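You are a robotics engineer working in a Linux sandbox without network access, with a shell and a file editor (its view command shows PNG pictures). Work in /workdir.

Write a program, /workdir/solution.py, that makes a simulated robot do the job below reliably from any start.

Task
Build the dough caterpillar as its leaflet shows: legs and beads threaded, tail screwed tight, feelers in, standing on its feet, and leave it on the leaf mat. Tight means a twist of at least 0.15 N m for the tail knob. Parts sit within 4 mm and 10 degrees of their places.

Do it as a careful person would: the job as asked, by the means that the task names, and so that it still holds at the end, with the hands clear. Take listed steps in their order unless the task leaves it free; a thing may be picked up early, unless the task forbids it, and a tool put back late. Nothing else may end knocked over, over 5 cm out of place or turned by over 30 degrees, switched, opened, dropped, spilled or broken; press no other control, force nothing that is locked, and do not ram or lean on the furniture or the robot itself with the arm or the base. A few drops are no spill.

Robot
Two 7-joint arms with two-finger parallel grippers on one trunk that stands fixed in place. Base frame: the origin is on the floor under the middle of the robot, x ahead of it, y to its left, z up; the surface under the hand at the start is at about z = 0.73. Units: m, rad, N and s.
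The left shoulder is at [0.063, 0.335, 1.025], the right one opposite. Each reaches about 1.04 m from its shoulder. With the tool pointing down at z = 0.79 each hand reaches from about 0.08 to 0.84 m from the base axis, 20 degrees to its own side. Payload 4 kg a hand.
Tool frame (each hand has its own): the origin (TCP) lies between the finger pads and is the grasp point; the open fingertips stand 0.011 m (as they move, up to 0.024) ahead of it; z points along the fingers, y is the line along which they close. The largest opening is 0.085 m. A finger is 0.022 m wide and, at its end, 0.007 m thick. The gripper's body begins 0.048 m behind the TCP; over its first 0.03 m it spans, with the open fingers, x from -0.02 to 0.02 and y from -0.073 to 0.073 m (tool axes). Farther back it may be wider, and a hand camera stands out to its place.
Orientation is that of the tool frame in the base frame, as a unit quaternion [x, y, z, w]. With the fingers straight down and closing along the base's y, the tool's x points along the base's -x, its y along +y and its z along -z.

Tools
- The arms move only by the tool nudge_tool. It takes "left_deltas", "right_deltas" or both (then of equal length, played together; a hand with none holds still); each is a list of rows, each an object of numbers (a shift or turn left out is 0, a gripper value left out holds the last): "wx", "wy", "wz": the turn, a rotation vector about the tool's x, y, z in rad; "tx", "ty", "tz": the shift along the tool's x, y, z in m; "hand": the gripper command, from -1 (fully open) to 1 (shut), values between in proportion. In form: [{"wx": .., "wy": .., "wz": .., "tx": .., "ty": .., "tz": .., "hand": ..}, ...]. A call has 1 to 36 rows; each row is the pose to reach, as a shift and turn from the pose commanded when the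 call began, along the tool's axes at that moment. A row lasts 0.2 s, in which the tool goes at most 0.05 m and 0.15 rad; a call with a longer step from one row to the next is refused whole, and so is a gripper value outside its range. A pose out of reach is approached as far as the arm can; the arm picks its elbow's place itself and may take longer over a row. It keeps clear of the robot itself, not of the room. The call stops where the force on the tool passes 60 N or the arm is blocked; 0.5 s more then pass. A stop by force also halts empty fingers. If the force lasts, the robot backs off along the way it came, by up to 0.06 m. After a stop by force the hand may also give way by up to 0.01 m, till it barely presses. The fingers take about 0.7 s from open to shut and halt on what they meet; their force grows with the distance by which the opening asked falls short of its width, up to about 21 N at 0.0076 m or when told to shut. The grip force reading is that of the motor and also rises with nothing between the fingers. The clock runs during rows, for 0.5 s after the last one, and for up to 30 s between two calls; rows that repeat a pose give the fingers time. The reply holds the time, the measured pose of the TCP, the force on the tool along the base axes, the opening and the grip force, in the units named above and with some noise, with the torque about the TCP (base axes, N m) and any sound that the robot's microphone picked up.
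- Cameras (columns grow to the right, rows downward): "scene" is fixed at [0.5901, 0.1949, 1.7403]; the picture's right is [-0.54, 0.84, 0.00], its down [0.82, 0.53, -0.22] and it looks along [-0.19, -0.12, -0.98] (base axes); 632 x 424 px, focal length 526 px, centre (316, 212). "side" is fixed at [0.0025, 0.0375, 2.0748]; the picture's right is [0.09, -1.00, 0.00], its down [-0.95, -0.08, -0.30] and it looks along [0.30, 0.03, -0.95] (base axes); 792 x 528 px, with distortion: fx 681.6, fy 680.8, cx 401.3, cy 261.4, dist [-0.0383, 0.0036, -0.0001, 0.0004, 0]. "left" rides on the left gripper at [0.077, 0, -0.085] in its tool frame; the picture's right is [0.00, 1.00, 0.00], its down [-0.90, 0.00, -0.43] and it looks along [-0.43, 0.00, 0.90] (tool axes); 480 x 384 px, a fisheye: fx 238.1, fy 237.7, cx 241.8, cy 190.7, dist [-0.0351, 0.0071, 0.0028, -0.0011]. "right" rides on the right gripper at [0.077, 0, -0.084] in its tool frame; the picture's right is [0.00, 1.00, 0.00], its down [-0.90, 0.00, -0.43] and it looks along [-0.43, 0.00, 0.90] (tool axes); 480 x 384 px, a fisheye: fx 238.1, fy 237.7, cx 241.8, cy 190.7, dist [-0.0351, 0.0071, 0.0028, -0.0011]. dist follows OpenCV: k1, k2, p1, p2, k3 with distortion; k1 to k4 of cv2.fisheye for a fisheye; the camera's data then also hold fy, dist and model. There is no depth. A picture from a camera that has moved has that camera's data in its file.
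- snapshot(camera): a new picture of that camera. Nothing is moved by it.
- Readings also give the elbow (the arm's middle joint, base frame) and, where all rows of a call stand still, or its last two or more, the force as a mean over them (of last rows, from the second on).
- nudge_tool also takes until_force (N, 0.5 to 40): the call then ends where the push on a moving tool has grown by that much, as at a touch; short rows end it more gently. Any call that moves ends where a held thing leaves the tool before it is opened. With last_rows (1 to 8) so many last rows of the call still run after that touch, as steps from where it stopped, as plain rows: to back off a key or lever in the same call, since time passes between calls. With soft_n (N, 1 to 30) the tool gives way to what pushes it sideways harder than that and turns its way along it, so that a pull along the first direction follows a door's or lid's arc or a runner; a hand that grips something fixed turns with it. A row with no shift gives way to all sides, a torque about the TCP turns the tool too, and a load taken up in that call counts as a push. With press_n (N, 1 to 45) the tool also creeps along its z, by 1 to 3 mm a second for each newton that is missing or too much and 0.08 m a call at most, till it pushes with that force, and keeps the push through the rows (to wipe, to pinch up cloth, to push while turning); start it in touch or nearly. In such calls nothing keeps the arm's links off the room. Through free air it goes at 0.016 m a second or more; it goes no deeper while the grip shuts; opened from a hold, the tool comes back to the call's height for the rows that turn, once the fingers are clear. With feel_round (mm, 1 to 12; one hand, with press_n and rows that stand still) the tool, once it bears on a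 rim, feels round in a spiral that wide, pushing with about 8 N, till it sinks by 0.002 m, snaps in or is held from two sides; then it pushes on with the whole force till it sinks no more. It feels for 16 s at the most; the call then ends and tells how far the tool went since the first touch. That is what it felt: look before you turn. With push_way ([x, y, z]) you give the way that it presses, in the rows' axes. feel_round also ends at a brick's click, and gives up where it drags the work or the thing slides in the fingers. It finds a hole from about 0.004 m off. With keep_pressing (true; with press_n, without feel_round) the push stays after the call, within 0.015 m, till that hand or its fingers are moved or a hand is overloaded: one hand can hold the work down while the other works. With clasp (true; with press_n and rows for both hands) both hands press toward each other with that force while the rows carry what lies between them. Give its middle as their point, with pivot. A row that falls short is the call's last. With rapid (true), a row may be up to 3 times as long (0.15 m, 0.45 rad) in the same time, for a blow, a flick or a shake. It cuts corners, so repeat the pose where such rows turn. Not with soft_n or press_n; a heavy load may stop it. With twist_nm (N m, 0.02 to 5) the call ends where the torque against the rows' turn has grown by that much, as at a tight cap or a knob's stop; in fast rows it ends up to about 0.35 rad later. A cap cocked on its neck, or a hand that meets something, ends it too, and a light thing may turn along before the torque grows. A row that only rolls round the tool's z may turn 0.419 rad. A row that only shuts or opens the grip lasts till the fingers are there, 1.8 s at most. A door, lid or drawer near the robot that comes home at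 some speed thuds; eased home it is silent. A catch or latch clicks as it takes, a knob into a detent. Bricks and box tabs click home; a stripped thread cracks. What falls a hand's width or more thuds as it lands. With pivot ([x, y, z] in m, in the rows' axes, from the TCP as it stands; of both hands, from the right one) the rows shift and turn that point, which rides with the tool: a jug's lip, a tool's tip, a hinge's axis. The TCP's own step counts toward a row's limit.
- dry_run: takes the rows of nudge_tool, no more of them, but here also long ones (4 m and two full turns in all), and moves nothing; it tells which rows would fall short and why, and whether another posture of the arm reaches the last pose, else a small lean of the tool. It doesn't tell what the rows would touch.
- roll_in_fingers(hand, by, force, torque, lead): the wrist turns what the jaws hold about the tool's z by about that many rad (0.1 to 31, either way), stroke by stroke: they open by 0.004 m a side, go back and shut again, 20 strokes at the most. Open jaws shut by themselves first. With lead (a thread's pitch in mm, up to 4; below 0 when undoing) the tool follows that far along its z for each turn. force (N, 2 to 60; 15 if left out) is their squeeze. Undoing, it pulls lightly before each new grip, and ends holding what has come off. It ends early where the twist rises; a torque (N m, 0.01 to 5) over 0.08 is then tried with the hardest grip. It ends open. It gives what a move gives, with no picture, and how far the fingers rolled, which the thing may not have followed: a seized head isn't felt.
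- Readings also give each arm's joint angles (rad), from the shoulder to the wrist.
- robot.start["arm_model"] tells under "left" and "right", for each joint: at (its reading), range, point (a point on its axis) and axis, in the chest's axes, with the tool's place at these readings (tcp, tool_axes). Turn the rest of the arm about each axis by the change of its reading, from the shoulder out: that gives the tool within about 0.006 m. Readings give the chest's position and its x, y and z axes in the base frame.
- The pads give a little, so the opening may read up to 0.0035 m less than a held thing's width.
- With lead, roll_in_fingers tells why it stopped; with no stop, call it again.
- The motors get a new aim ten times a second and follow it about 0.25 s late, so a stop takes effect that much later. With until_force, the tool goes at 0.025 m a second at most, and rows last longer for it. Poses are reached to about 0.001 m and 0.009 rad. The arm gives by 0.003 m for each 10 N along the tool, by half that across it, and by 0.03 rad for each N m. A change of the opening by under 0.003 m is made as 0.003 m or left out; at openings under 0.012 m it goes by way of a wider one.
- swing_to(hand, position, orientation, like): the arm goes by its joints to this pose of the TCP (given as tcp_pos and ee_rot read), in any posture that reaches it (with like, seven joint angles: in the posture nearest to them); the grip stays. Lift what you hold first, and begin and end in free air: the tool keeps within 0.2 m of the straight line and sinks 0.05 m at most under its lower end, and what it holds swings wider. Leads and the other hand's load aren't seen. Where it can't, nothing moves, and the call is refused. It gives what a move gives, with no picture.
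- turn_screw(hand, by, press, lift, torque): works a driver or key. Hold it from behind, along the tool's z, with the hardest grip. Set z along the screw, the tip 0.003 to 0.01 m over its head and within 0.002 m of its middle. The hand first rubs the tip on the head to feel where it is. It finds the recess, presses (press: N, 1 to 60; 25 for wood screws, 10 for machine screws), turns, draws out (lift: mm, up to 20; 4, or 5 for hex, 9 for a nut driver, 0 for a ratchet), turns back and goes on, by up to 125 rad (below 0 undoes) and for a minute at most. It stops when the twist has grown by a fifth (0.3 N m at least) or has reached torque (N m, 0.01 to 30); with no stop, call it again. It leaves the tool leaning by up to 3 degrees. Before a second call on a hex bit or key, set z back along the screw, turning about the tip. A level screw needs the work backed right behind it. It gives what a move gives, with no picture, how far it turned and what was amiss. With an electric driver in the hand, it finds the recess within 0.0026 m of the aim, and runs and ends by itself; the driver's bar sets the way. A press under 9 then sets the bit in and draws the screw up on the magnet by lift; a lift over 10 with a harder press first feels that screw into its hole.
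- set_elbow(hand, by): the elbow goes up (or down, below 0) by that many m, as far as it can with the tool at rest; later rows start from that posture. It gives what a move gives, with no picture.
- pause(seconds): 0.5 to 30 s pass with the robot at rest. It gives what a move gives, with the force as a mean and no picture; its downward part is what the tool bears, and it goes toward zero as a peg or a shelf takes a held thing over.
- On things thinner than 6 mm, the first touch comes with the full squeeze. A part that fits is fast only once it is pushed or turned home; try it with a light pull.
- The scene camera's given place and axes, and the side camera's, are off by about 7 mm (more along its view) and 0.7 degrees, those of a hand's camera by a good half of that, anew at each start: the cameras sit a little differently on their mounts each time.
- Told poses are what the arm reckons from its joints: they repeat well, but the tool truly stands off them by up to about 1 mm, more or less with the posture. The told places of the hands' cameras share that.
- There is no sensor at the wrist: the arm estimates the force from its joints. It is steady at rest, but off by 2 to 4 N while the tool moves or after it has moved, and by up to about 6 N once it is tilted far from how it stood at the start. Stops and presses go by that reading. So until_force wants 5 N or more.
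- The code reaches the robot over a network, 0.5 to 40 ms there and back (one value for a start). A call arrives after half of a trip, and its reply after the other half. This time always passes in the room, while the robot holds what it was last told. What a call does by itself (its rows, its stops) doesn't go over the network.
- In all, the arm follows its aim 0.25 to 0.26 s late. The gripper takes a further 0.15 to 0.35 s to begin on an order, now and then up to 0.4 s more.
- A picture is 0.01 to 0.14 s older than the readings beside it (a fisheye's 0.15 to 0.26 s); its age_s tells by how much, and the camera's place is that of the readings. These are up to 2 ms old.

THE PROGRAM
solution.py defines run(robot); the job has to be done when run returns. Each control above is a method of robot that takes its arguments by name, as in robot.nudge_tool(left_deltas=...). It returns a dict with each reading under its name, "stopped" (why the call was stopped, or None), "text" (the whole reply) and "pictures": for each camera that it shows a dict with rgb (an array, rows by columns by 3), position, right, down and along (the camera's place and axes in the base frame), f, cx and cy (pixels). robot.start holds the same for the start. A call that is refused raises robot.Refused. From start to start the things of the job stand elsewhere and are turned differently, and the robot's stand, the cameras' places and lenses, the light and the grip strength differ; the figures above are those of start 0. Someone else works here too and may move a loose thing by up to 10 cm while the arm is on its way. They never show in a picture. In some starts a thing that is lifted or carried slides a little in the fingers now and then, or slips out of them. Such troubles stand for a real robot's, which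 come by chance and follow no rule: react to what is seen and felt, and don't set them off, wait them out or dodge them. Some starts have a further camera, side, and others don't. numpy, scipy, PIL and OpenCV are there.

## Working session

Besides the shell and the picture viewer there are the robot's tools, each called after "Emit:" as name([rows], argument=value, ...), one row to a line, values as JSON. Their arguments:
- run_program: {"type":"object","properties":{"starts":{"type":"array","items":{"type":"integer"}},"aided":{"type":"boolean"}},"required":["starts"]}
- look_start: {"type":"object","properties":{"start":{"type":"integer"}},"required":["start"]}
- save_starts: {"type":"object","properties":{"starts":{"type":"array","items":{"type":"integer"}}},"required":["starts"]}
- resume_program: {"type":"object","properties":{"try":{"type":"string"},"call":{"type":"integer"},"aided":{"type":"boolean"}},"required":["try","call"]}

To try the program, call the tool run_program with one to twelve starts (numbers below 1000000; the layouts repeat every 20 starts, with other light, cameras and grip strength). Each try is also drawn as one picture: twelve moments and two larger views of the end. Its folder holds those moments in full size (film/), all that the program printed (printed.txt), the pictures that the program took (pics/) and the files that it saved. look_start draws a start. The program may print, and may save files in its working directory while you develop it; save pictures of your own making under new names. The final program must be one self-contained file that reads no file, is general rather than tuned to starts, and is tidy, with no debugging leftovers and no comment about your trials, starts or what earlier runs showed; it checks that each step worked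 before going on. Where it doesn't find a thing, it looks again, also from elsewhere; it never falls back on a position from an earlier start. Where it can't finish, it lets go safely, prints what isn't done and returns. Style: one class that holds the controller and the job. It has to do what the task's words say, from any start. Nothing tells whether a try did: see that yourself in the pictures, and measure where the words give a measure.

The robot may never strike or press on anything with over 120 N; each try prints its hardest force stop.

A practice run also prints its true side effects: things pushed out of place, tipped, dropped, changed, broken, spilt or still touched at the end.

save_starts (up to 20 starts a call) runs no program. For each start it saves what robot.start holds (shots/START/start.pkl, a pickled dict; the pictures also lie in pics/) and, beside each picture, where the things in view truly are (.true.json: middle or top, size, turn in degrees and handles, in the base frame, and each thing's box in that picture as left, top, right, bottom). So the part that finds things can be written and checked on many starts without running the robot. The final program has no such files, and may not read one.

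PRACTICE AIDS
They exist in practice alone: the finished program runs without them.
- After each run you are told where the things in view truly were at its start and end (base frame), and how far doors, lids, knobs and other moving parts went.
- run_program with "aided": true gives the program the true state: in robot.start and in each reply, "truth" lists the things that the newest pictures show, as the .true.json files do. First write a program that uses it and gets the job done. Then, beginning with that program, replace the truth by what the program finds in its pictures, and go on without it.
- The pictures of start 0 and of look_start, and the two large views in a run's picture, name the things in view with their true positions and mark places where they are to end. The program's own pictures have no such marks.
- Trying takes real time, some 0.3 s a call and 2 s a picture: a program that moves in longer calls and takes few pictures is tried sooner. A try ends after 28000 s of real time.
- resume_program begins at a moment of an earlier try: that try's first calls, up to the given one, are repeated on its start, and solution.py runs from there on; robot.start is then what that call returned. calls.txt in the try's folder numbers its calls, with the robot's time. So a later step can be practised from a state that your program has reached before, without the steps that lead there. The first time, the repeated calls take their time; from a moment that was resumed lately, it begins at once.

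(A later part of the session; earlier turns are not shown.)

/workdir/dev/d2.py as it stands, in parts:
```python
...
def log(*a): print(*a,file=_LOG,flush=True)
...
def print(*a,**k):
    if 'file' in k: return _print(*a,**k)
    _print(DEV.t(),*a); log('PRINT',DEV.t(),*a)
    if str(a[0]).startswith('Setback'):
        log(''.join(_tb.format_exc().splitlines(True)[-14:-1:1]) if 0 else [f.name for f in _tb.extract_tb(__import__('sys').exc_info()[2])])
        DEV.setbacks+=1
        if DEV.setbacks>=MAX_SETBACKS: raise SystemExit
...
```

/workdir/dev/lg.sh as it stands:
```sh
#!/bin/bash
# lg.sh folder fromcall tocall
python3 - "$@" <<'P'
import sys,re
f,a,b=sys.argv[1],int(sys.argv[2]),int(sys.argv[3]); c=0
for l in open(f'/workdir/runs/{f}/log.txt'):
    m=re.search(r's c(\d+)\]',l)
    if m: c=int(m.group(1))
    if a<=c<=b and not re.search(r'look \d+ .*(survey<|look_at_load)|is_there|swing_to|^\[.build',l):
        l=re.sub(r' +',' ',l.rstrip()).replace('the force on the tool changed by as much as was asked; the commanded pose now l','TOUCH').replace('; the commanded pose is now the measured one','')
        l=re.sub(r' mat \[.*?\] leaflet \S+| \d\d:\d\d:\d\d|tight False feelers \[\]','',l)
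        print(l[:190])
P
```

Emit:
run_program(starts=[43,47,64,41,61,66,40,45], aided=true)

```text
start 43: the program ran to its end; ended at 467 s after 322 calls; force stops 0; side effects: grub orange1 broken; picture: runs/059_start43/film.png
truly, at the start (base frame, m): leaf mat top [0.535, 0.04, 0.732], turned -90.0 degrees; caterpillar head middle [0.51, 0.088, 0.864], turned 32.0 degrees; leg piece middle [0.346, 0.119, 0.735], turned -33.0 degrees; dough bead middle [0.373, -0.008, 0.748], turned 86.0 degrees; dough bead middle [0.433, 0.289, 0.748], turned 83.0 degrees; leg piece middle [0.337, -0.159, 0.735], turned 57.0 degrees; dough bead middle [0.318, -0.075, 0.748], turned 72.0 degrees; dough bead middle [0.333, 0.206, 0.748], turned 95.0 degrees; leg piece middle [0.461, 0.396, 0.735], turned 145.0 degrees; dough bead middle [0.496, -0.23, 0.748], turned 83.0 degrees; feeler middle [0.595, 0.376, 0.765], turned 61.0 degrees; feeler middle [0.571, 0.334, 0.765], turned 61.0 degrees; tail knob middle [0.595, -0.222, 0.747], turned -113.0 degrees; feeler block middle [0.583, 0.355, 0.741], turned -119.0 degrees; door lever middle [0.089, 0.522, 1.021], turned to -0.0 degrees (shut 0.0, open 40.0); dough caterpillar leaflet middle [0.754, 0.058, 0.863], turned -90.0 degrees
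truly, at the end (base frame, m): leaf mat top [0.535, 0.04, 0.732], turned -90.0 degrees; caterpillar head middle [0.51, 0.088, 0.864], turned 32.0 degrees; leg piece middle [0.346, 0.119, 0.735], turned -33.0 degrees; dough bead middle [0.371, -0.009, 0.748], turned 78.0 degrees; dough bead middle [0.433, 0.29, 0.748], turned 77.0 degrees; leg piece middle [0.337, -0.159, 0.735], turned 57.0 degrees; dough bead middle [0.315, -0.073, 0.748], turned 75.0 degrees; dough bead middle [0.329, 0.206, 0.748], turned 105.0 degrees; leg piece middle [0.461, 0.396, 0.735], turned 145.0 degrees; dough bead middle [0.496, -0.232, 0.748], turned 75.0 degrees; feeler middle [0.595, 0.376, 0.765], turned 61.0 degrees; feeler middle [0.571, 0.334, 0.765], turned 61.0 degrees; tail knob middle [0.595, -0.222, 0.747], turned -113.0 degrees; feeler block middle [0.583, 0.355, 0.741], turned -119.0 degrees; heart middle [0.467, -0.383, 0.739], turned -80.0 degrees; door lever middle [0.089, 0.522, 1.021], turned to -0.0 degrees (shut 0.0, open 40.0)
truly, parts that move: door lever turns from 0 (shut) to 40 (open) degrees: -0 at the start, -0 to -0 on the way, -0 at the end

start 47: the program ran to its end; ended at 471 s after 320 calls; force stops 0; side effects: grub red1 broken; picture: runs/059_start47/film.png
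truly, at the start (base frame, m): leaf mat top [0.535, 0.04, 0.732], turned -90.0 degrees; caterpillar head middle [0.524, 0.039, 0.864], turned 35.0 degrees; leg piece middle [0.345, 0.095, 0.735], turned -29.0 degrees; dough bead middle [0.35, -0.016, 0.748], turned 113.0 degrees; dough bead middle [0.443, 0.315, 0.748], turned 81.0 degrees; leg piece middle [0.49, -0.287, 0.735], turned 25.0 degrees; dough bead middle [0.316, -0.095, 0.748], turned 92.0 degrees; dough bead middle [0.351, 0.207, 0.748], turned 99.0 degrees; leg piece middle [0.366, 0.306, 0.735], turned 146.0 degrees; dough bead middle [0.487, -0.198, 0.748], turned 91.0 degrees; feeler middle [0.529, 0.36, 0.765], turned 126.0 degrees; feeler middle [0.557, 0.321, 0.765], turned 126.0 degrees; tail knob middle [0.589, -0.235, 0.747], turned -81.0 degrees; door lever middle [0.089, 0.522, 1.021], turned to -0.0 degrees (shut 0.0, open 40.0); feeler block middle [0.543, 0.34, 0.741], turned -54.0 degrees; dough caterpillar leaflet middle [0.764, 0.068, 0.863], turned -91.0 degrees
truly, at the end (base frame, m): leaf mat top [0.535, 0.04, 0.732], turned -90.0 degrees; caterpillar head middle [0.524, 0.039, 0.864], turned 35.0 degrees; leg piece middle [0.345, 0.095, 0.735], turned -29.0 degrees; dough bead middle [0.351, -0.02, 0.748], turned 105.0 degrees; dough bead middle [0.443, 0.317, 0.748], turned 75.0 degrees; leg piece middle [0.49, -0.287, 0.735], turned 25.0 degrees; dough bead middle [0.314, -0.095, 0.748], turned 96.0 degrees; dough bead middle [0.349, 0.207, 0.748], turned 105.0 degrees; leg piece middle [0.366, 0.306, 0.735], turned 146.0 degrees; dough bead middle [0.488, -0.2, 0.748], turned 93.0 degrees; feeler middle [0.529, 0.36, 0.765], turned 126.0 degrees; feeler middle [0.557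, 0.321, 0.765], turned 126.0 degrees; tail knob middle [0.589, -0.235, 0.747], turned -81.0 degrees; feeler block middle [0.543, 0.34, 0.741], turned -54.0 degrees; heart middle [0.467, -0.383, 0.739], turned -80.0 degrees; door lever middle [0.089, 0.522, 1.021], turned to -0.0 degrees (shut 0.0, open 40.0)
truly, parts that move: door lever turns from 0 (shut) to 40 (open) degrees: -0 at the start, -0 to -0 on the way, -0 at the end

start 64: the program ran to its end; ended at 480 s after 324 calls; force stops 0; side effects: grub red1 broken; grub blue2 broken; picture: runs/059_start64/film.png
truly, at the start (base frame, m): leaf mat top [0.535, 0.04, 0.732], turned -90.0 degrees; caterpillar head middle [0.561, 0.043, 0.864], turned 21.0 degrees; leg piece middle [0.339, 0.095, 0.735], turned -24.0 degrees; dough bead middle [0.372, -0.007, 0.748], turned 96.0 degrees; dough bead middle [0.489, 0.296, 0.748], turned 128.0 degrees; leg piece middle [0.392, -0.221, 0.735], turned 44.0 degrees; dough bead middle [0.306, -0.021, 0.748], turned 83.0 degrees; dough bead middle [0.333, 0.174, 0.748], turned 92.0 degrees; leg piece middle [0.375, 0.337, 0.735], turned 165.0 degrees; dough bead middle [0.47, -0.227, 0.748], turned 90.0 degrees; feeler middle [0.624, 0.34, 0.765], turned 88.0 degrees; feeler middle [0.622, 0.292, 0.765], turned 88.0 degrees; tail knob middle [0.569, -0.213, 0.747], turned -55.0 degrees; feeler block middle [0.623, 0.316, 0.741], turned -92.0 degrees; door lever middle [0.088, 0.522, 1.021], turned to -0.0 degrees (shut 0.0, open 40.0); dough caterpillar leaflet middle [0.757, -0.057, 0.863], turned -94.0 degrees
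truly, at the end (base frame, m): leaf mat top [0.535, 0.04, 0.732], turned -90.0 degrees; caterpillar head middle [0.561, 0.043, 0.864], turned 21.0 degrees; leg piece middle [0.339, 0.095, 0.735], turned -24.0 degrees; dough bead middle [0.369, -0.011, 0.748], turned 105.0 degrees; dough bead middle [0.489, 0.298, 0.748], turned 135.0 degrees; leg piece middle [0.392, -0.221, 0.735], turned 44.0 degrees; dough bead middle [0.309, -0.021, 0.748], turned 76.0 degrees; dough bead middle [0.332, 0.177, 0.748], turned 95.0 degrees; leg piece middle [0.375, 0.337, 0.735], turned 165.0 degrees; dough bead middle [0.473, -0.232, 0.748], turned 91.0 degrees; feeler middle [0.624, 0.34, 0.765], turned 88.0 degrees; feeler middle [0.622, 0.292, 0.765], turned 88.0 degrees; tail knob middle [0.569, -0.213, 0.747], turned -55.0 degrees; feeler block middle [0.623, 0.316, 0.741], turned -92.0 degrees; dough caterpillar leaflet middle [0.757, -0.057, 0.863], turned -94.0 degrees; heart middle [0.467, -0.383, 0.739], turned -80.0 degrees
truly, parts that move: door lever turns from 0 (shut) to 40 (open) degrees: -0 at the start, -0 to -0 on the way, -0 at the end

start 41: the program ran to its end; ended at 485 s after 323 calls; force stops 0; side effects: none; picture: runs/059_start41/film.png
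truly, at the start (base frame, m): leaf mat top [0.535, 0.04, 0.732], turned -90.0 degrees; caterpillar head middle [0.506, 0.079, 0.864], turned 24.0 degrees; leg piece middle [0.355, 0.091, 0.735], turned -37.0 degrees; dough bead middle [0.316, 0.009, 0.748], turned 88.0 degrees; dough bead middle [0.558, 0.318, 0.748], turned 84.0 degrees; leg piece middle [0.346, -0.2, 0.735], turned 35.0 degrees; dough bead middle [0.377, -0.03, 0.748], turned 90.0 degrees; dough bead middle [0.331, 0.192, 0.748], turned 122.0 degrees; leg piece middle [0.451, 0.362, 0.735], turned 134.0 degrees; dough bead middle [0.376, -0.114, 0.748], turned 100.0 degrees; feeler middle [0.624, 0.358, 0.765], turned 108.0 degrees; feeler middle [0.638, 0.312, 0.765], turned 108.0 degrees; tail knob middle [0.605, -0.236, 0.747], turned -98.0 degrees; door lever middle [0.088, 0.522, 1.021], turned to -0.0 degrees (shut 0.0, open 40.0); feeler block middle [0.631, 0.335, 0.741], turned -72.0 degrees; dough caterpillar leaflet middle [0.763, 0.049, 0.863], turned -92.0 degrees
truly, at the end (base frame, m): leaf mat top [0.535, 0.04, 0.732], turned -90.0 degrees; caterpillar head middle [0.506, 0.079, 0.864], turned 24.0 degrees; leg piece middle [0.355, 0.091, 0.735], turned -37.0 degrees; dough bead middle [0.32, 0.009, 0.748], turned 84.0 degrees; dough bead middle [0.563, 0.319, 0.748], turned 75.0 degrees; leg piece middle [0.346, -0.2, 0.735], turned 35.0 degrees; dough bead middle [0.373, -0.029, 0.748], turned 89.0 degrees; dough bead middle [0.328, 0.191, 0.748], turned 125.0 degrees; leg piece middle [0.451, 0.362, 0.735], turned 134.0 degrees; dough bead middle [0.375, -0.112, 0.748], turned 105.0 degrees; feeler middle [0.624, 0.358, 0.765], turned 108.0 degrees; feeler middle [0.638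, 0.312, 0.765], turned 108.0 degrees; tail knob middle [0.605, -0.236, 0.747], turned -98.0 degrees; feeler block middle [0.631, 0.335, 0.741], turned -72.0 degrees; heart middle [0.467, -0.383, 0.739], turned -80.0 degrees; door lever middle [0.088, 0.522, 1.021], turned to -0.0 degrees (shut 0.0, open 40.0)
truly, parts that move: door lever turns from 0 (shut) to 40 (open) degrees: -0 at the start, -0 to -0 on the way, -0 at the end

start 61: the program ran to its end; ended at 491 s after 323 calls; force stops 0; side effects: none; picture: runs/059_start61/film.png
truly, at the start (base frame, m): leaf mat top [0.535, 0.04, 0.732], turned -90.0 degrees; caterpillar head middle [0.506, 0.079, 0.864], turned 24.0 degrees; leg piece middle [0.355, 0.091, 0.735], turned -37.0 degrees; dough bead middle [0.316, 0.009, 0.748], turned 88.0 degrees; dough bead middle [0.558, 0.318, 0.748], turned 84.0 degrees; leg piece middle [0.346, -0.2, 0.735], turned 35.0 degrees; dough bead middle [0.377, -0.03, 0.748], turned 90.0 degrees; dough bead middle [0.331, 0.192, 0.748], turned 122.0 degrees; leg piece middle [0.451, 0.362, 0.735], turned 134.0 degrees; dough bead middle [0.376, -0.114, 0.748], turned 100.0 degrees; feeler middle [0.624, 0.358, 0.765], turned 108.0 degrees; feeler middle [0.638, 0.312, 0.765], turned 108.0 degrees; tail knob middle [0.605, -0.236, 0.747], turned -98.0 degrees; door lever middle [0.088, 0.522, 1.021], turned to -0.0 degrees (shut 0.0, open 40.0); feeler block middle [0.631, 0.335, 0.741], turned -72.0 degrees; dough caterpillar leaflet middle [0.763, 0.049, 0.863], turned -92.0 degrees
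truly, at the end (base frame, m): leaf mat top [0.535, 0.04, 0.732], turned -90.0 degrees; caterpillar head middle [0.506, 0.079, 0.864], turned 24.0 degrees; leg piece middle [0.355, 0.091, 0.735], turned -37.0 degrees; dough bead middle [0.32, 0.008, 0.748], turned 85.0 degrees; dough bead middle [0.563, 0.321, 0.748], turned 75.0 degrees; leg piece middle [0.346, -0.2, 0.735], turned 35.0 degrees; dough bead middle [0.373, -0.029, 0.748], turned 91.0 degrees; dough bead middle [0.324, 0.192, 0.748], turned 130.0 degrees; leg piece middle [0.451, 0.362, 0.735], turned 134.0 degrees; dough bead middle [0.374, -0.113, 0.748], turned 105.0 degrees; feeler middle [0.624, 0.358, 0.765], turned 108.0 degrees; feeler middle [0.638, 0.312, 0.765], turned 108.0 degrees; tail knob middle [0.605, -0.236, 0.747], turned -98.0 degrees; feeler block middle [0.631, 0.335, 0.741], turned -72.0 degrees; heart middle [0.467, -0.383, 0.739], turned -80.0 degrees; door lever middle [0.088, 0.522, 1.021], turned to -0.0 degrees (shut 0.0, open 40.0)
truly, parts that move: door lever turns from 0 (shut) to 40 (open) degrees: -0 at the start, -0 to -0 on the way, -0 at the end

start 66: the program ran to its end; ended at 477 s after 322 calls; force stops 0; side effects: none; picture: runs/059_start66/film.png
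truly, at the start (base frame, m): leaf mat top [0.535, 0.04, 0.732], turned -90.0 degrees; caterpillar head middle [0.518, -0.014, 0.864], turned -14.0 degrees; leg piece middle [0.326, 0.087, 0.735], turned -14.0 degrees; dough bead middle [0.334, -0.011, 0.748], turned 102.0 degrees; dough bead middle [0.453, 0.339, 0.748], turned 71.0 degrees; leg piece middle [0.356, -0.237, 0.735], turned 53.0 degrees; dough bead middle [0.311, -0.083, 0.748], turned 80.0 degrees; dough bead middle [0.333, 0.171, 0.748], turned 84.0 degrees; leg piece middle [0.346, 0.301, 0.735], turned -171.0 degrees; dough bead middle [0.485, -0.216, 0.748], turned 77.0 degrees; feeler middle [0.566, 0.348, 0.765], turned 78.0 degrees; feeler middle [0.556, 0.301, 0.765], turned 78.0 degrees; tail knob middle [0.557, -0.234, 0.747], turned -82.0 degrees; feeler block middle [0.561, 0.324, 0.741], turned -102.0 degrees; door lever middle [0.089, 0.522, 1.021], turned to -0.0 degrees (shut 0.0, open 40.0)
truly, at the end (base frame, m): leaf mat top [0.535, 0.04, 0.732], turned -90.0 degrees; caterpillar head middle [0.518, -0.014, 0.864], turned -14.0 degrees; leg piece middle [0.326, 0.087, 0.735], turned -14.0 degrees; dough bead middle [0.335, -0.011, 0.748], turned 105.0 degrees; dough bead middle [0.454, 0.338, 0.748], turned 75.0 degrees; leg piece middle [0.356, -0.237, 0.735], turned 53.0 degrees; dough bead middle [0.309, -0.081, 0.748], turned 75.0 degrees; dough bead middle [0.329, 0.168, 0.748], turned 75.0 degrees; leg piece middle [0.346, 0.301, 0.735], turned -171.0 degrees; dough bead middle [0.485, -0.216, 0.748], turned 75.0 degrees; feeler middle [0.566, 0.348, 0.765], turned 78.0 degrees; feeler middle [0.556, 0.301, 0.765], turned 78.0 degrees; tail knob middle [0.557, -0.234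, 0.747], turned -82.0 degrees; feeler block middle [0.561, 0.324, 0.741], turned -102.0 degrees; heart middle [0.467, -0.383, 0.739], turned -80.0 degrees; door lever middle [0.089, 0.522, 1.021], turned to -0.0 degrees (shut 0.0, open 40.0)
truly, parts that move: door lever turns from 0 (shut) to 40 (open) degrees: -0 at the start, -0 to -0 on the way, -0 at the end

start 40: the program ran to its end; ended at 456 s after 320 calls; force stops 0; side effects: none; picture: runs/059_start40/film.png
truly, at the start (base frame, m): leaf mat top [0.535, 0.04, 0.732], turned -90.0 degrees; caterpillar head middle [0.524, -0.005, 0.864], turned -6.0 degrees; leg piece middle [0.357, 0.102, 0.735], turned -11.0 degrees; dough bead middle [0.356, -0.029, 0.748], turned 95.0 degrees; dough bead middle [0.44, 0.284, 0.748], turned 97.0 degrees; leg piece middle [0.337, -0.226, 0.735], turned -5.0 degrees; dough bead middle [0.379, -0.119, 0.748], turned 86.0 degrees; dough bead middle [0.315, 0.179, 0.748], turned 64.0 degrees; leg piece middle [0.366, 0.314, 0.735], turned -172.0 degrees; dough bead middle [0.504, -0.218, 0.748], turned 91.0 degrees; feeler middle [0.559, 0.361, 0.765], turned 104.0 degrees; feeler middle [0.571, 0.314, 0.765], turned 104.0 degrees; tail knob middle [0.619, -0.203, 0.747], turned -69.0 degrees; feeler block middle [0.565, 0.338, 0.741], turned -76.0 degrees; door lever middle [0.088, 0.522, 1.021], turned to -0.0 degrees (shut 0.0, open 40.0)
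truly, at the end (base frame, m): leaf mat top [0.535, 0.04, 0.732], turned -90.0 degrees; caterpillar head middle [0.524, -0.005, 0.864], turned -6.0 degrees; leg piece middle [0.357, 0.102, 0.735], turned -11.0 degrees; dough bead middle [0.357, -0.033, 0.748], turned 103.0 degrees; dough bead middle [0.439, 0.286, 0.748], turned 105.0 degrees; leg piece middle [0.337, -0.226, 0.735], turned -5.0 degrees; dough bead middle [0.378, -0.116, 0.748], turned 81.0 degrees; dough bead middle [0.313, 0.179, 0.748], turned 71.0 degrees; leg piece middle [0.366, 0.314, 0.735], turned -172.0 degrees; dough bead middle [0.423, -0.206, 0.748], turned 93.0 degrees; feeler middle [0.559, 0.361, 0.765], turned 104.0 degrees; feeler middle [0.571, 0.314, 0.765], turned 104.0 degrees; tail knob middle [0.619, -0.203, 0.747], turned -69.0 degrees; feeler block middle [0.565, 0.338, 0.741], turned -76.0 degrees; heart middle [0.467, -0.383, 0.739], turned -80.0 degrees; door lever middle [0.088, 0.522, 1.021], turned to -0.0 degrees (shut 0.0, open 40.0)
truly, parts that move: door lever turns from 0 (shut) to 40 (open) degrees: -0 at the start, -0 to -0 on the way, -0 at the end

start 45: the program ran to its end; ended at 479 s after 323 calls; force stops 0; side effects: grub red1 broken; picture: runs/059_start45/film.png
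truly, at the start (base frame, m): leaf mat top [0.535, 0.04, 0.732], turned -90.0 degrees; caterpillar head middle [0.525, 0.09, 0.864], turned -6.0 degrees; leg piece middle [0.367, 0.065, 0.735], turned 1.0 degrees; dough bead middle [0.351, -0.018, 0.748], turned 110.0 degrees; dough bead middle [0.458, 0.341, 0.748], turned 78.0 degrees; leg piece middle [0.376, -0.237, 0.735], turned 27.0 degrees; dough bead middle [0.346, -0.099, 0.748], turned 89.0 degrees; dough bead middle [0.388, 0.196, 0.748], turned 96.0 degrees; leg piece middle [0.369, 0.286, 0.735], turned 154.0 degrees; dough bead middle [0.458, -0.247, 0.748], turned 81.0 degrees; feeler middle [0.599, 0.34, 0.765], turned 90.0 degrees; feeler middle [0.599, 0.292, 0.765], turned 90.0 degrees; tail knob middle [0.595, -0.234, 0.747], turned -56.0 degrees; door lever middle [0.089, 0.522, 1.021], turned to -0.0 degrees (shut 0.0, open 40.0); feeler block middle [0.599, 0.316, 0.741], turned -90.0 degrees
truly, at the end (base frame, m): leaf mat top [0.535, 0.04, 0.732], turned -90.0 degrees; caterpillar head middle [0.525, 0.09, 0.864], turned -6.0 degrees; leg piece middle [0.367, 0.065, 0.735], turned 1.0 degrees; dough bead middle [0.35, -0.018, 0.748], turned 105.0 degrees; dough bead middle [0.457, 0.341, 0.748], turned 75.0 degrees; leg piece middle [0.376, -0.237, 0.735], turned 27.0 degrees; dough bead middle [0.344, -0.097, 0.748], turned 87.0 degrees; dough bead middle [0.386, 0.196, 0.748], turned 105.0 degrees; leg piece middle [0.369, 0.286, 0.735], turned 154.0 degrees; dough bead middle [0.457, -0.249, 0.748], turned 75.0 degrees; feeler middle [0.599, 0.34, 0.765], turned 90.0 degrees; feeler middle [0.599, 0.292, 0.765], turned 90.0 degrees; tail knob middle [0.595, -0.234, 0.747],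 turned -56.0 degrees; feeler block middle [0.599, 0.316, 0.741], turned -90.0 degrees; heart middle [0.467, -0.383, 0.739], turned -80.0 degrees; dough caterpillar leaflet middle [0.768, -0.026, 0.863], turned -90.0 degrees
truly, parts that move: door lever turns from 0 (shut) to 40 (open) degrees: -0 at the start, -0 to -0 on the way, -0 at the end
```

```bash
cd /workdir; cat > /tmp/v.py <<'EOF'
import glob,re,collections,numpy as np
T=collections.defaultdict(list)
for d in sorted(glob.glob('runs/059*')):
    rows=[l.split() for l in open(d+'/log.txt') if l.startswith('##') and 'ERR' not in l]
    line=[]
    for r in rows:
        kind,i,name,dt,first,second=r[1:7]
        a=first; stop='!' in a; w1,f1=map(float,a.strip('!').split('/')); w2,f2=map(float,second.strip('!').split('/'))
        if i=='0': skip=f1<0.3 and f2<0.3 and not stop; fresh=True
        if skip: continue
        an=stop or max(f1,f2)>4.5 or max(w1,w2)>42.5 or min(w1,w2)<37.5
        T[name].append((an,fresh,f2,stop))
        if an: fresh=False
        line.append(f"{chr(10)+kind[:2]+' ' if i=='0' else ''}{name[:4]}:{w1}/{f1}{'!' if stop else ''}"+(f">{w2}/{f2}" if an else ''))
    if d[-2:] in('47','64','45'): print(d,' '.join(line))
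for k,v in T.items(): print(k,len(v),'anom',sum(a[0] for a in v),'stops',sum(a[3] for a in v),'fresh',sum(a[1] for a in v),sum(a[0] and a[1] for a in v),'F fresh',np.round(np.percentile([a[2] for a in v if a[1] and not a[0]] or [0],(10,50,90)),1))
EOF
python3 /tmp/v.py
```

```text
runs/059_start45 
bl ligh:41.6/0.8 slow:40.4/0.8>48.4/0.1 dire:40.4/0.8 dip1:40.4/0.2 dip2:40.4/0.2 dith:40.4/1.5 peck:47.6/1.7!>40.0/0.6 ligh:41.3/0.4 slow:38.8/1.4 dire:40.0/1.0 dip1:40.8/0.5 dip2:40.4/0.4 dith:40.8/1.4 peck:38.4/0.8 
bl dire:40.4/1.4!>40.4/1.4 dip1:40.0/1.7 dip2:40.4/1.3 dith:40.4/1.4 peck:40.4/0.8 ligh:41.6/0.4 slow:40.0/0.9 dire:40.4/0.8 dip1:40.4/0.8 dip2:40.8/1.4 dith:40.8/1.0 peck:41.6/6.3!>40.4/0.9 ligh:41.6/1.1 slow:40.0/2.1 
or dip2:40.8/1.4 dith:40.8/1.5 peck:40.0/1.5 ligh:41.3/0.7 slow:40.4/0.5 dire:40.4/1.1 dip1:40.8/1.6 dip2:40.8/1.3 dith:40.4/1.8 peck:40.0/1.6!>40.0/1.7 ligh:41.3/0.9 slow:40.4/1.3 dire:40.4/1.2 dip1:40.8/1.3 
or peck:40.4/1.4 ligh:41.6/1.1 slow:40.0/1.9 dire:40.4/1.4 dip1:37.6/3.3 dip2:40.8/1.1 dith:40.8/0.4 peck:40.0/1.1 ligh:41.3/0.9 slow:37.6/3.6 dire:38.8/3.0 dip1:40.4/8.5>40.4/1.4 dip2:40.8/1.5>49.6/0.0 dith:40.4/1.6 
re slow:40.4/2.1 dire:40.8/1.6 dip1:37.6/4.3>37.6/4.8 dip2:37.2/22.9>40.0/1.0 dith:40.8/0.9 peck:39.6/0.0!>39.6/0.5 ligh:40.8/0.9 slow:40.0/1.1 dire:40.4/0.9 dip1:40.4/0.8 dip2:40.4/0.5 dith:40.4/0.0 peck:39.6/0.2 ligh:40.8/0.4
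runs/059_start47 
bl dire:39.1/2.4 dip1:40.3/1.7 dip2:40.3/1.1 dith:40.3/1.8 peck:40.0/1.3 ligh:41.5/1.2 slow:39.7/1.6 dire:40.3/1.8 dip1:40.3/1.7 dip2:40.9/1.5 dith:40.0/1.2 peck:38.9/1.7 ligh:41.2/1.4 slow:39.1/1.4 
bl dip2:40.9/1.5 dith:40.9/1.5 peck:39.7/1.3 ligh:40.3/1.5 slow:38.3/3.1 dire:39.1/2.1 dip1:40.3/0.6 dip2:40.3/2.0 dith:40.9/1.4 peck:38.9/1.5 ligh:41.2/1.7 slow:39.7/2.2 dire:39.7/0.9 dip1:37.1/26.2>40.3/1.5 
or peck:40.0/1.0 ligh:41.2/1.2 slow:38.3/2.3 dire:39.1/2.6 dip1:40.0/1.4 dip2:40.3/1.1 dith:40.3/1.2 peck:40.9/0.6!>40.3/1.4 ligh:42.0/1.2 slow:40.0/0.8 dire:38.9/1.5 dip1:40.3/0.0 dip2:40.3/1.1 dith:40.3/0.9 
or slow:40.0/0.8!>39.7/0.5 dire:40.0/0.8 dip1:40.3/0.8 dip2:40.3/0.8 dith:40.0/1.1 peck:40.0/0.8 ligh:41.2/0.6 slow:38.9/1.1 dire:40.0/1.7 dip1:39.7/1.3 dip2:40.3/0.7 dith:40.0/1.0 peck:38.3/1.1 ligh:41.5/1.0 
re dip1:40.9/1.6 dip2:40.3/1.6 dith:40.3/1.2 peck:40.0/1.3 ligh:41.2/1.0 slow:39.7/1.2 dire:39.7/1.4 dip1:40.0/0.0 dip2:39.7/0.1 dith:40.0/0.1 peck:40.0/0.0 ligh:41.2/0.0 slow:40.0/0.1 dire:40.0/0.1
runs/059_start64 
bl dith:40.9/1.9 peck:40.3/1.7 ligh:41.5/1.4 slow:40.0/1.5 dire:40.3/1.9 dip1:40.9/1.4 dip2:40.9/1.4 dith:40.9/1.4 peck:37.5/3.8 ligh:50.8/0.1!>41.5/0.6 slow:40.0/1.7 dire:40.0/0.7 dip1:40.3/1.0 dip2:40.3/1.3 
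bl ligh:41.8/0.9!>41.8/0.7 slow:40.3/1.6 dire:40.0/1.6 dip1:39.7/5.9>40.3/1.8 dip2:40.9/1.5 dith:40.3/1.6 peck:40.0/0.2 ligh:40.9/0.1 slow:40.3/0.7 dire:40.3/0.4 dip1:40.0/0.0 dip2:40.0/0.8 dith:40.3/0.1 peck:40.3/1.0 
or dire:40.3/2.4!>40.3/1.5 dip1:41.2/1.7>38.7/16.5 dip2:49.6/1.2>40.0/1.1 dith:40.9/1.5 peck:40.0/1.3 ligh:41.2/1.2 slow:37.2/3.5>37.2/3.0 dire:38.7/9.1>41.5/7.2 dip1:40.3/1.1 dip2:40.3/0.8 dith:40.3/1.3 peck:40.0/0.5!>40.0/1.3 ligh:41.2/1.0 slow:37.5/21.4>40.9/1.2 
or dip2:40.9/1.7 dith:39.7/0.5 peck:40.0/0.5 ligh:41.2/0.2 slow:40.3/1.2 dire:45.6/1.9!>40.0/1.0 dip1:40.9/0.5 dip2:40.3/0.8 dith:40.3/0.9 peck:45.6/0.1>40.3/0.5 ligh:41.2/0.1 slow:39.7/0.8 dire:40.0/1.3 dip1:40.3/1.0 
re peck:40.0/1.7 ligh:41.2/1.2 slow:40.0/1.5 dire:40.3/1.9 dip1:40.3/1.1 dip2:40.9/1.5 dith:40.0/0.4 peck:40.3/1.0 ligh:41.2/0.1 slow:40.3/0.1 dire:39.7/1.0 dip1:40.3/0.5 dip2:40.0/0.8 dith:40.3/0.1
direct 78 anom 16 stops 8 fresh 41 13 F fresh [0.8 1.6 2.3]
dip1 78 anom 12 stops 0 fresh 31 6 F fresh [0.6 1.3 1.9]
dip2 78 anom 9 stops 0 fresh 32 4 F fresh [0.6 1.3 1.6]
dither 78 anom 2 stops 0 fresh 31 2 F fresh [0.4 1.  1.8]
pecks 78 anom 10 stops 7 fresh 33 2 F fresh [0.9 1.4 2.6]
light 78 anom 5 stops 3 fresh 36 4 F fresh [0.2 1.  1.5]
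slow 78 anom 8 stops 4 fresh 37 3 F fresh [1.  1.8 2.3]
```

```bash
cd /workdir; cat > /tmp/v.py <<'EOF'
import glob,re,collections,numpy as np
T=collections.defaultdict(list)
for d in sorted(glob.glob('runs/059*')):
    rows=[l.split() for l in open(d+'/log.txt') if l.startswith('##') and 'ERR' not in l]
    beads=[]
    for r in rows:
        kind,i,name,dt,first,second=r[1:7]
        w1,f1=map(float,first.strip('!').split('/')); w2,f2=map(float,second.strip('!').split('/'))
        if i=='0': beads.append([])
        violent=max(f1,f2)>5.5 or max(w1,w2)>42.5
        est=[w+f/0.45 for w,f in((w1,f1),(w2,f2)) if f<5 and w<42.5]
        beads[-1].append((name,np.mean(est) if est else np.nan,'!' in first,violent))
    for b in beads:
        print(d[-2:],' '.join(f"{n[:2]}{n[3]}{'*' if v else '!' if s else ':'}{e:.1f}" for n,e,s,v in b))
EOF
python3 /tmp/v.py
```

```text
40 die:47.3 di1:46.0 di2:40.4 dih:40.9 pek:43.4 lih:42.2 slw*41.5 die:41.8 di1:42.3 di2:41.7 dih:41.6 pek:41.9 lih:41.2 slw:42.9
40 di2:44.1 dih:44.4 pek:43.9 lih:44.2 slw:44.4 die:43.4 di1:41.2 di2:42.3 dih:41.0 pek:41.3 lih:42.0 slw:41.4 die*40.9 di1:42.5
40 pek:39.3 lih:41.2 slw:39.3 die:39.3 di1:39.2 di2:39.4 dih:40.6 pek:39.6 lih:41.7 slw:39.9 die:39.7 di1:39.6 di2:39.6 dih:39.7
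40 slw:44.2 die!43.3 di1:38.3 di2:41.9 dih:42.9 pek:41.5 lih:41.3 slw:41.4 die*40.9 di1:42.2 di2:42.4 dih:42.5 pek:43.7 lih:40.7
40 di1:45.3 di2:43.7 dih*nan pek:41.1 lih:41.8 slw:40.7 die:41.5 di1:42.3 di2:41.5 dih:41.5 pek:42.2 lih:41.3 slw:41.5 die:41.3
41 di1:43.5 di2:44.0 dih:44.4 pek:45.0 lih:43.0 slw:44.5 die*42.7 di1:41.7 di2:41.5 dih:42.2 pek:41.7 lih:42.6 slw:41.9 die:43.1
41 dih:43.9 pek:44.9 lih:44.3 slw:43.9 die*42.1 di1:41.6 di2:41.4 dih:41.4 pek:42.7 lih:43.1 slw:42.1 die:42.0 di1:41.6 di2:41.0
41 lih:43.9 slw:44.6 die*44.3 di1*42.3 di2:45.9 dih:41.7 pek:43.2 lih:43.3 slw:43.4 die:44.0 di1:44.1 di2:44.0 dih:42.9 pek:42.5
41 die!40.5 di1:41.9 di2:41.6 dih:41.8 pek:42.3 lih:41.7 slw:40.5 die:42.1 di1:42.8 di2:41.6 dih:41.4 pek:41.4 lih:41.2 slw:42.9
41 di2:44.7 dih:43.6 pek:45.9 lih:42.8 slw:44.3 die:45.0 di1:44.0 di2*43.9 dih:44.1 pek:44.0 lih:44.1 slw*44.3 die:46.5 di1:45.7
43 dih:43.4 pek:45.0 lih:45.1 slw:44.1 die:46.0 di1:47.8 di2:44.2 dih:43.2 pek:44.3 lih:43.5 slw:43.5 die:44.0 di1:43.0 di2:42.2
43 lih*44.8 slw:43.8 die:43.9 di1:44.8 di2:43.5 dih:44.4 pek:44.0 lih:43.6 slw:43.7 die:43.5 di1:43.4 di2:42.7 dih:44.0 pek:43.4
43 die:44.6 di1*40.3 di2:40.9 dih:41.1 pek:41.5 lih:41.4 slw:41.9 die:40.9 di1:40.5 di2:41.1 dih:40.4 pek:40.5 lih:41.3 slw:40.4
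43 di2:43.6 dih:43.8 pek:43.8 lih:42.5 slw:43.5 die:42.9 di1:42.9 di2:43.3 dih:42.7 pek:43.2 lih:45.0 slw:43.7 die:43.3 di1*43.5
43 pek:42.4 lih:43.4 slw:43.9 die:42.5 di1:42.7 di2:42.6 dih:43.0 pek:43.3 lih:44.7 slw:42.2 die:43.2 di1:44.0 di2:42.5 dih:43.9
45 lih:42.1 slw*42.2 die:42.3 di1:41.5 di2:41.3 dih:42.7 pek*41.3 lih:42.3 slw:41.8 die:41.4 di1:42.2 di2:41.5 dih:43.3 pek:41.1
45 die!43.5 di1:44.1 di2:42.6 dih:43.4 pek:41.8 lih:43.2 slw:42.3 die:42.3 di1:42.4 di2:42.9 dih:42.7 pek*42.4 lih:43.7 slw:44.0
45 di2:43.2 dih:43.1 pek:43.2 lih:42.9 slw:42.4 die:42.4 di1:43.6 di2:42.7 dih:43.2 pek!43.7 lih:43.2 slw:43.0 die:43.8 di1:42.6
45 pek:43.2 lih:43.7 slw:44.0 die:41.8 di1:44.9 di2:43.5 dih:42.9 pek:43.0 lih:43.5 slw:45.2 die:44.8 di1*43.5 di2*44.1 dih:43.5
45 slw:44.7 die:44.4 di1:47.7 di2*42.2 dih:42.4 pek!40.2 lih:42.1 slw:41.6 die:41.4 di1:41.8 di2:42.0 dih:40.5 pek:40.5 lih:41.2
47 die:44.2 di1:43.5 di2:41.9 dih:43.2 pek:42.7 lih:44.2 slw:43.4 die:43.7 di1:44.4 di2:44.6 dih:43.0 pek:42.8 lih:44.3 slw:43.0
47 di2:43.9 dih:44.2 pek:43.5 lih:43.5 slw:44.7 die:43.9 di1:43.0 di2:44.0 dih:44.5 pek:42.7 lih:44.8 slw:43.8 die:41.7 di1*43.6
47 pek:42.8 lih:43.6 slw:43.7 die:44.5 di1:42.7 di2:43.2 dih:42.7 pek!42.8 lih:44.0 slw:42.7 die:42.6 di1:40.4 di2:42.1 dih:42.7
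47 slw!41.3 die:41.8 di1:41.6 di2:42.2 dih:41.8 pek:41.9 lih:42.8 slw:41.8 die:43.2 di1:41.6 di2:41.6 dih:41.7 pek:41.0 lih:43.9
47 di1:44.1 di2:43.7 dih:43.1 pek:42.7 lih:42.5 slw:42.7 die:42.9 di1:40.1 di2:39.9 dih:40.3 pek:40.0 lih:41.2 slw:40.2 die:40.2
61 die:44.8 di1:43.0 di2*nan dih:43.5 pek:44.5 lih:45.7 slw:44.8 die:46.1 di1*nan di2*44.0 dih:44.7 pek!42.8 lih:42.7 slw:43.1
61 di2:44.1 dih*41.8 pek:40.8 lih:44.0 slw:42.0 die:44.3 di1:41.9 di2:42.7 dih:42.5 pek:42.1 lih:42.2 slw:41.9 die:42.1 di1:43.2
61 pek:43.7 lih:44.2 slw:44.6 die:44.4 di1:43.1 di2:43.6 dih:43.1 pek:42.8 lih:43.3 slw:44.7 die*40.4 di1:43.1 di2*43.1 dih:43.1
61 slw:43.2 die*42.3 di1:42.6 di2:42.7 dih:43.8 pek:43.4 lih:44.9 slw:42.0 die:42.7 di1:43.8 di2:43.9 dih:43.4 pek:43.6 lih:43.8
61 di1:44.7 di2*45.4 dih:41.2 pek:44.5 lih:42.7 slw:43.9 die:43.4 di1:43.8 di2:42.5 dih:42.7 pek:43.7 lih:42.9 slw:43.8 die:42.9
64 dih:45.1 pek:44.2 lih:44.2 slw:43.4 die:44.1 di1:43.9 di2:43.6 dih:43.5 pek:45.8 lih*42.8 slw:43.4 die:41.7 di1:42.6 di2:42.7
64 lih!43.6 slw:43.9 die:43.7 di1*44.3 di2:44.7 dih:42.6 pek:41.2 lih:41.0 slw:41.4 die:41.3 di1:40.7 di2:41.6 dih:40.6 pek:42.0
64 die!44.6 di1*45.0 di2*42.4 dih:43.5 pek:42.4 lih:43.2 slw:44.4 die*nan di1:41.9 di2:41.6 dih:42.6 pek!42.0 lih:43.1 slw*43.6
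64 di2:44.5 dih:41.3 pek:41.8 lih:42.4 slw:42.6 die*42.2 di1:41.6 di2:41.3 dih:41.6 pek*41.4 lih:41.4 slw:41.6 die:42.6 di1:41.7
64 pek:43.1 lih:43.8 slw:44.1 die:44.9 di1:43.1 di2:43.8 dih:41.4 pek:42.2 lih:41.4 slw:40.7 die:42.0 di1:41.5 di2:41.8 dih:40.4
66 lih:44.0 slw!41.1 die:41.4 di1:41.8 di2:42.7 dih:42.3 pek:40.7 lih:41.5 slw:41.3 die:41.2 di1:41.5 di2:42.0 dih:41.7 pek:41.7
66 die:44.5 di1:44.0 di2*44.4 dih:44.1 pek:44.1 lih:43.8 slw!42.5 die!41.1 di1:42.5 di2:42.4 dih:43.0 pek:43.7 lih:44.6 slw:42.5
66 di2:42.8 dih:42.9 pek:42.3 lih:43.1 slw:44.4 die:42.2 di1:42.9 di2:42.5 dih:42.7 pek:42.8 lih:44.2 slw:43.9 die:44.3 di1:43.3
66 pek:43.2 lih:43.5 slw:43.9 die*42.0 di1:41.6 di2:41.8 dih:43.8 pek:43.5 lih:41.6 slw:42.8 die:41.6 di1:41.7 di2:42.6 dih:41.5
66 slw:43.9 die:42.9 di1:42.9 di2:45.6 dih:44.8 pek:42.3 lih*42.2 slw:42.3 die:42.2 di1:44.1 di2:43.0 dih:46.0 pek:42.1 lih!42.9
```

```bash
cd /workdir; grep -H "LYING" runs/0[3-5]*/log.txt | grep find_parts | awk '{print $1,$3,$4}' | sort | uniq -c | awk '{print $2,$3,$4"v x"$1}' | tr '\n' ';' | sed 's/runs\///g;s/\/log.txt://g'; echo; awk 'length>100{print FILENAME":"FNR": "length}' src/*.py
```

```text
030_start11 blue 2v x1;031_start1 blue 2v x1;031_start11 blue 2v x1;032_start11 blue 2v x1;032_start13 blue 2v x1;033_start11 blue 2v x1;033_start13 blue 2v x1;035_start11 blue 2v x1;036_start11 blue 2v x1;040_start11 blue 2v x3;040_start13 blue 2v x1;040_start3 blue 2v x3;040_start3 orange 1v x1;040_start3 orange 2v x2;040_start6 blue 2v x2;053_start12 blue 2v x2;053_start25 blue 2v x7;053_start27 blue 2v x1;053_start3 blue 2v x1;053_start34 blue 2v x3;053_start34 feeler 2v x3;053_start35 blue 2v x3;053_start36 blue 2v x4;053_start37 blue 2v x3;053_start38 blue 2v x2;053_start39 blue 2v x5;053_start6 blue 2v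 x2;053_start9 blue 2v x1;053_start9 blue 3v x1;054_start12 blue 2v x1;054_start13 blue 2v x1;054_start25 blue 2v x1;054_start27 blue 2v x1;054_start34 blue 2v x1;054_start35 blue 2v x1;054_start36 blue 2v x1;054_start6 blue 2v x1;055_start13 blue 2v x1;055_start13 orange 1v x2;055_start37 blue 2v x1;055_start6 blue 2v x1;056_start41 feeler 2v x7;056_start51 orange 1v x2;056_start51 orange 2v x1;056_start54 blue 6v x1;058_start59 feeler 1v x3;058_start59 feeler 2v x3;058_start61 blue 1v x2;058_start61 blue 2v x2;058_start67 blue 6v x5;059_start40 blue 1v x1;
src/c_seeing.py:165: 101
src/d_finding.py:56: 101
src/d_finding.py:57: 104
src/f_control.py:60: 101
src/f_control.py:63: 102
src/f_control.py:142: 104
src/f_control.py:333: 101
src/f_control.py:404: 102
src/f_control.py:406: 102
src/f_control.py:446: 101
src/g_job.py:5: 102
src/g_job.py:30: 103
src/g_job.py:164: 102
src/g_job.py:213: 101
```

```bash
cd /workdir; dev/lg.sh 058_start59 640 781 | cut -c1-175 | head -70
```

```text
SURVEY [1103s c640] count 9 body [534.01 163.42 765.87] -89.7 squared True tight True feelers [] next ['putting in the feelers']
 truth [('cater', [535, 51, 765], 5.0, 90), ('leg p', [535, 136, 756], 98.0, 90), ('leg p', [535, -28, 756], 77.0, 90), ('leg p', [535, 54, 756], 89.0, 90), ('tail ', [535, -8
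 find_parts feeler 2 views: [([701.3, 271.1], 59, 'up'), ([726.0, 312.2], -121, 'up')]
 plan feeler left cost 0.7 toll 0.0 from [701.3 271.07] heading -91 lean 0 to [522.65 164.55 858.67] heading -90
 plan feeler left cost 0.7 toll 0.0 from [701.3 271.07] heading -91 lean 0 to [522.65 164.55 858.67] heading -90
 look 124 [1121s c644] left fetch<bring
 find_parts feeler 1 views: [([726.3, 311.9], -121, 'up'), ([701.3, 270.8], 59, 'up')]
 look 125 [1126s c648] left pick_up<fetch
 fit pick_up score 0.51 shift [ 0.02 -0.02 -0.01] turn [-0. -0. -0.] -> [701.22 270.04 786.55]
 grip [1129s c650] left pick_up 0.009 -> 0.0149 21.5
 force [1133s c654] left 20.9 0.0149
 held 0.00 [ 1.5 0.1 5.7 7.3 -26.7 -0.8] change [ 0.8 0.1 5.3 7.3 -26.7 -0.8] w 0.0132 true-est [ 6.89 2.21 -10.06] tilt 25 yaw 66.0 vs -89
 held 0.59 [ 2.1 0.2 6. 8.4 -25.2 -0.5] change [ 0.7 0.1 -0. 1.1 1.5 0. ] w 0.0132 true-est [ 5.2 6.14 -9.42] tilt 31 yaw 59.0 vs -90
 fit find_holes score 0.61 shift [-0.13 -0.61 0.05] turn [-0.01 0. -0.17] -> [533.88 162.81 765.92]
 fit find_holes score 0.52 shift [0.15 0.11 0.01] turn [ 0. -1.09 0. ] -> [534.03 162.91 765.93]
 fit find_holes score 0.93 shift [ 0.01 -0.15 -0.09] turn [0. 0.08 0. ] -> [534.04 162.77 765.84]
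 held 0.51 [ 2.6 0.2 6.7 8.7 -25.7 -0.4] change [ 0.7 0.1 0.4 0.4 -0.5 0. ] w 0.0132 true-est [ 4.51 6.04 -10.81] tilt 30 yaw 60.0 vs -90
 held 0.70 [ 2.6 0.2 6.7 7.5 -25.7 -0.7] change [ 0. -0. -0. -1.2 0. -0. ] w 0.0132 true-est [ 5.3 8.97 -9.11] tilt 38 yaw 56.0 vs -90
SURVEY [1159s c677] count 9 body [533.96 163.37 765.77] -89.8 squared True tight True feelers [] next ['putting in the feelers']
 truth [('cater', [535, 50, 765], 5.0, 90), ('leg p', [535, 136, 756], 98.0, 90), ('leg p', [534, -28, 756], 80.0, 90), ('leg p', [535, 54, 756], 88.0, 90), ('tail ', [535, -8
 find_parts feeler 2 views: [([726.7, 311.9], -122, 'up'), ([638.4, 254.1], 13, 'LYING')]
 plan feeler left cost 0.8 toll 0.0 from [726.68 311.88] heading -92 lean 0 to [520.98 164.53 858.36] heading -90
 plan feeler left cost 0.8 toll 0.0 from [726.68 311.88] heading -92 lean 0 to [520.98 164.53 858.36] heading -90
 grip [1174s c679] left fetch 0.035 -> 0.0356 0.0
 look 132 [1175s c681] left fetch<bring
 find_parts feeler 1 views: [([725.9, 311.3], -121, 'up'), ([638.1, 252.9], 12, 'LYING')]
 look 133 [1180s c685] left pick_up<fetch
 fit pick_up score 0.51 shift [ 0.01 -0.05 -0.01] turn [ 0. 0. -0.01] -> [726.1 311.18 786.51]
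 grip [1183s c687] left pick_up 0.009 -> 0.0149 20.2
 force [1187s c691] left 20.8 0.0149
 held 0.81 [ 0.5 -0. 0.5 0.2 0.1 0. ] change [-0. -0. -0. 0.2 0.1 0. ] w 0.0149 true-est [ 0.58 0.65 -0.1 ] tilt 1 yaw 60.0 vs -90
 held 0.86 [ 0.4 -0.1 0.4 0.2 0.2 0. ] change [-0.1 -0. -0. -0. 0.1 -0. ] w 0.0149 true-est [ 0.91 0.84 -0.65] tilt 1 yaw 60.0 vs -90
 fit find_holes score 0.61 shift [-0.35 -0.62 -0.34] turn [ 0. 0.01 -0.04] -> [533.6 162.76 765.43]
 fit find_holes score 0.51 shift [0.27 0.19 0.09] turn [-0.01 0.88 0. ] -> [533.88 162.95 765.52]
 fit find_holes score 0.92 shift [ 0.02 -0.49 -0.04] turn [ 0. -0.14 -0. ] -> [533.9 162.46 765.48]
 held 0.65 [ 0.4 -0.1 0.5 0.1 0.2 0. ] change [ 0. -0. 0. -0.1 -0. -0. ] w 0.0149 true-est [ 0.66 0.95 -0.35] tilt 1 yaw 60.0 vs -90
 held 0.75 [ 0.4 -0.1 0.4 0.1 0.2 -0. ] change [-0. -0. -0. 0.1 -0. -0. ] w 0.0149 true-est [ 0.06 1.05 -0.05] tilt 1 yaw 60.0 vs -90
 off [1210s c709] go_to_lookout<rest left [-1.4 1. 0.6 -0.1 -0.1 0. ] q [ 0.37 0.24 0.46 1.4 -0.11 1.53 -1.49]
 has_feeler score 0.77 off [-0.21 -1.45 0.5 ] cover [1. 0.75] True
SURVEY [1214s c714] count 9 body [534.31 163.51 765.53] -90.0 squared True tight True feelers [1] next ['putting in the feelers']
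 truth [('cater', [535, 50, 765], 5.0, 90), ('leg p', [535, 136, 756], 98.0, 90), ('leg p', [534, -28, 756], 78.0, 90), ('leg p', [535, 54, 756], 88.0, 90), ('tail ', [534, -8
 find_parts feeler 2 views: [([640.7, 253.4], 12, 'LYING')]
 plan feeler left cost 1890.6 toll 0.0 from [640.65 253.37] heading 12 lean 40 to [545.22 164.72 858.38] heading 120
 plan feeler left cost 51.6 toll 0.0 from [355. 81.13] heading -90 lean 45 to [545.22 164.72 858.38] heading 0
 plan feeler left cost 7.1 toll 0.0 from [355. 81.13] heading -135 lean 45 to [545.22 164.72 858.38] heading -120 high
 plan feeler left cost 31.4 toll 0.0 from [355. 81.13] heading -180 lean 45 to [545.22 164.72 858.38] heading -120 high
 plan feeler right cost 145.6 toll 0.0 from [ 375.57 -118.81] heading -90 lean 45 to [545.22 164.72 858.38] heading 90 high
 plan feeler left cost 160.8 toll 0.0 from [ 375.57 -118.81] heading -135 lean 45 to [545.22 164.72 858.38] heading -150
 plan feeler right cost 168.0 toll 0.0 from [ 375.57 -118.81] heading -180 lean 45 to [545.22 164.72 858.38] heading 90
 plan feeler left cost 11.3 toll 7.1 from [640.65 253.37] heading -168 lean 5 to [355. 81.13 812.5 ] heading 45 high
 plan feeler left cost 11.3 toll 7.1 from [640.65 253.37] heading -168 lean 5 to [355. 81.13 812.5 ] heading 45 high
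 plan feeler left cost 11.3 toll 7.1 from [640.65 253.37] heading -168 lean 5 to [355. 81.13 812.5 ] heading 45 high
 look 140 [1231s c718] left fetch<put_by
 find_parts feeler 1 views: [([638.8, 252.9], 12, 'LYING')]
 look 141 [1237s c722] left pick_up<fetch
 fit pick_up score 0.89 shift [0.02 0.01 0. ] turn [-0. 0. 0.05] -> [638.85 252.94 737.46]
 grip [1240s c724] left pick_up 0.009 -> 0.0149 21.1
 force [1244s c728] left 20.67 0.0149
 held 0.90 [-1.8 -0.1 -0.5 -3.1 -0.1 0. ] change [-0. -0.1 0.1 -3.1 -0.1 0. ] w 0.0149 true-est [ 0.6 -0.48 0.35] tilt 90 yaw -47.0 vs 42
 has_feeler score 0.76 off [-0.3 -1.72 0.54] cover [1. 0.75] True
SURVEY [1272s c743] count 9 body [534.22 163.33 765.61] -90.0 squared True tight True feelers [1] next ['putting in the feelers']
 truth [('cater', [535, 50, 765], 5.0, 90), ('leg p', [535, 136, 756], 98.0, 90), ('leg p', [534, -28, 756], 78.0, 90), ('leg p', [535, 54, 756], 88.0, 90), ('tail ', [534, -8
 find_parts feeler 2 views: [([354.5, 83.3], -135, 'LYING')]
 plan feeler left cost 6.3 toll 0.0 from [354.46 83.3 ] heading -135 lean 40 to [545.13 164.54 858.46] heading -150 high
 plan feeler right cost 134.8 toll 0.0 from [ 375.57 -118.81] heading -90 lean 45 to [545.13 164.54 858.46] heading 90 high
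 plan feeler right cost 167.2 toll 0.0 from [ 375.57 -118.81] heading -135 lean 45 to [545.13 164.54 858.46] heading 90 high
 plan feeler right cost 157.3 toll 0.0 from [ 375.57 -118.81] heading -180 lean 45 to [545.13 164.54 858.46] heading 90
 plan feeler right cost 137.9 toll 134.8 from [354.46 83.3 ] heading -135 lean 5 to [ 375.57 -118.81 812.5 ] heading -90
 plan feeler left cost 6.3 toll 0.0 from [354.46 83.3 ] heading -135 lean 40 to [545.13 164.54 858.46] heading -150 high
 look 145 [1285s c747] left fetch<bring
```

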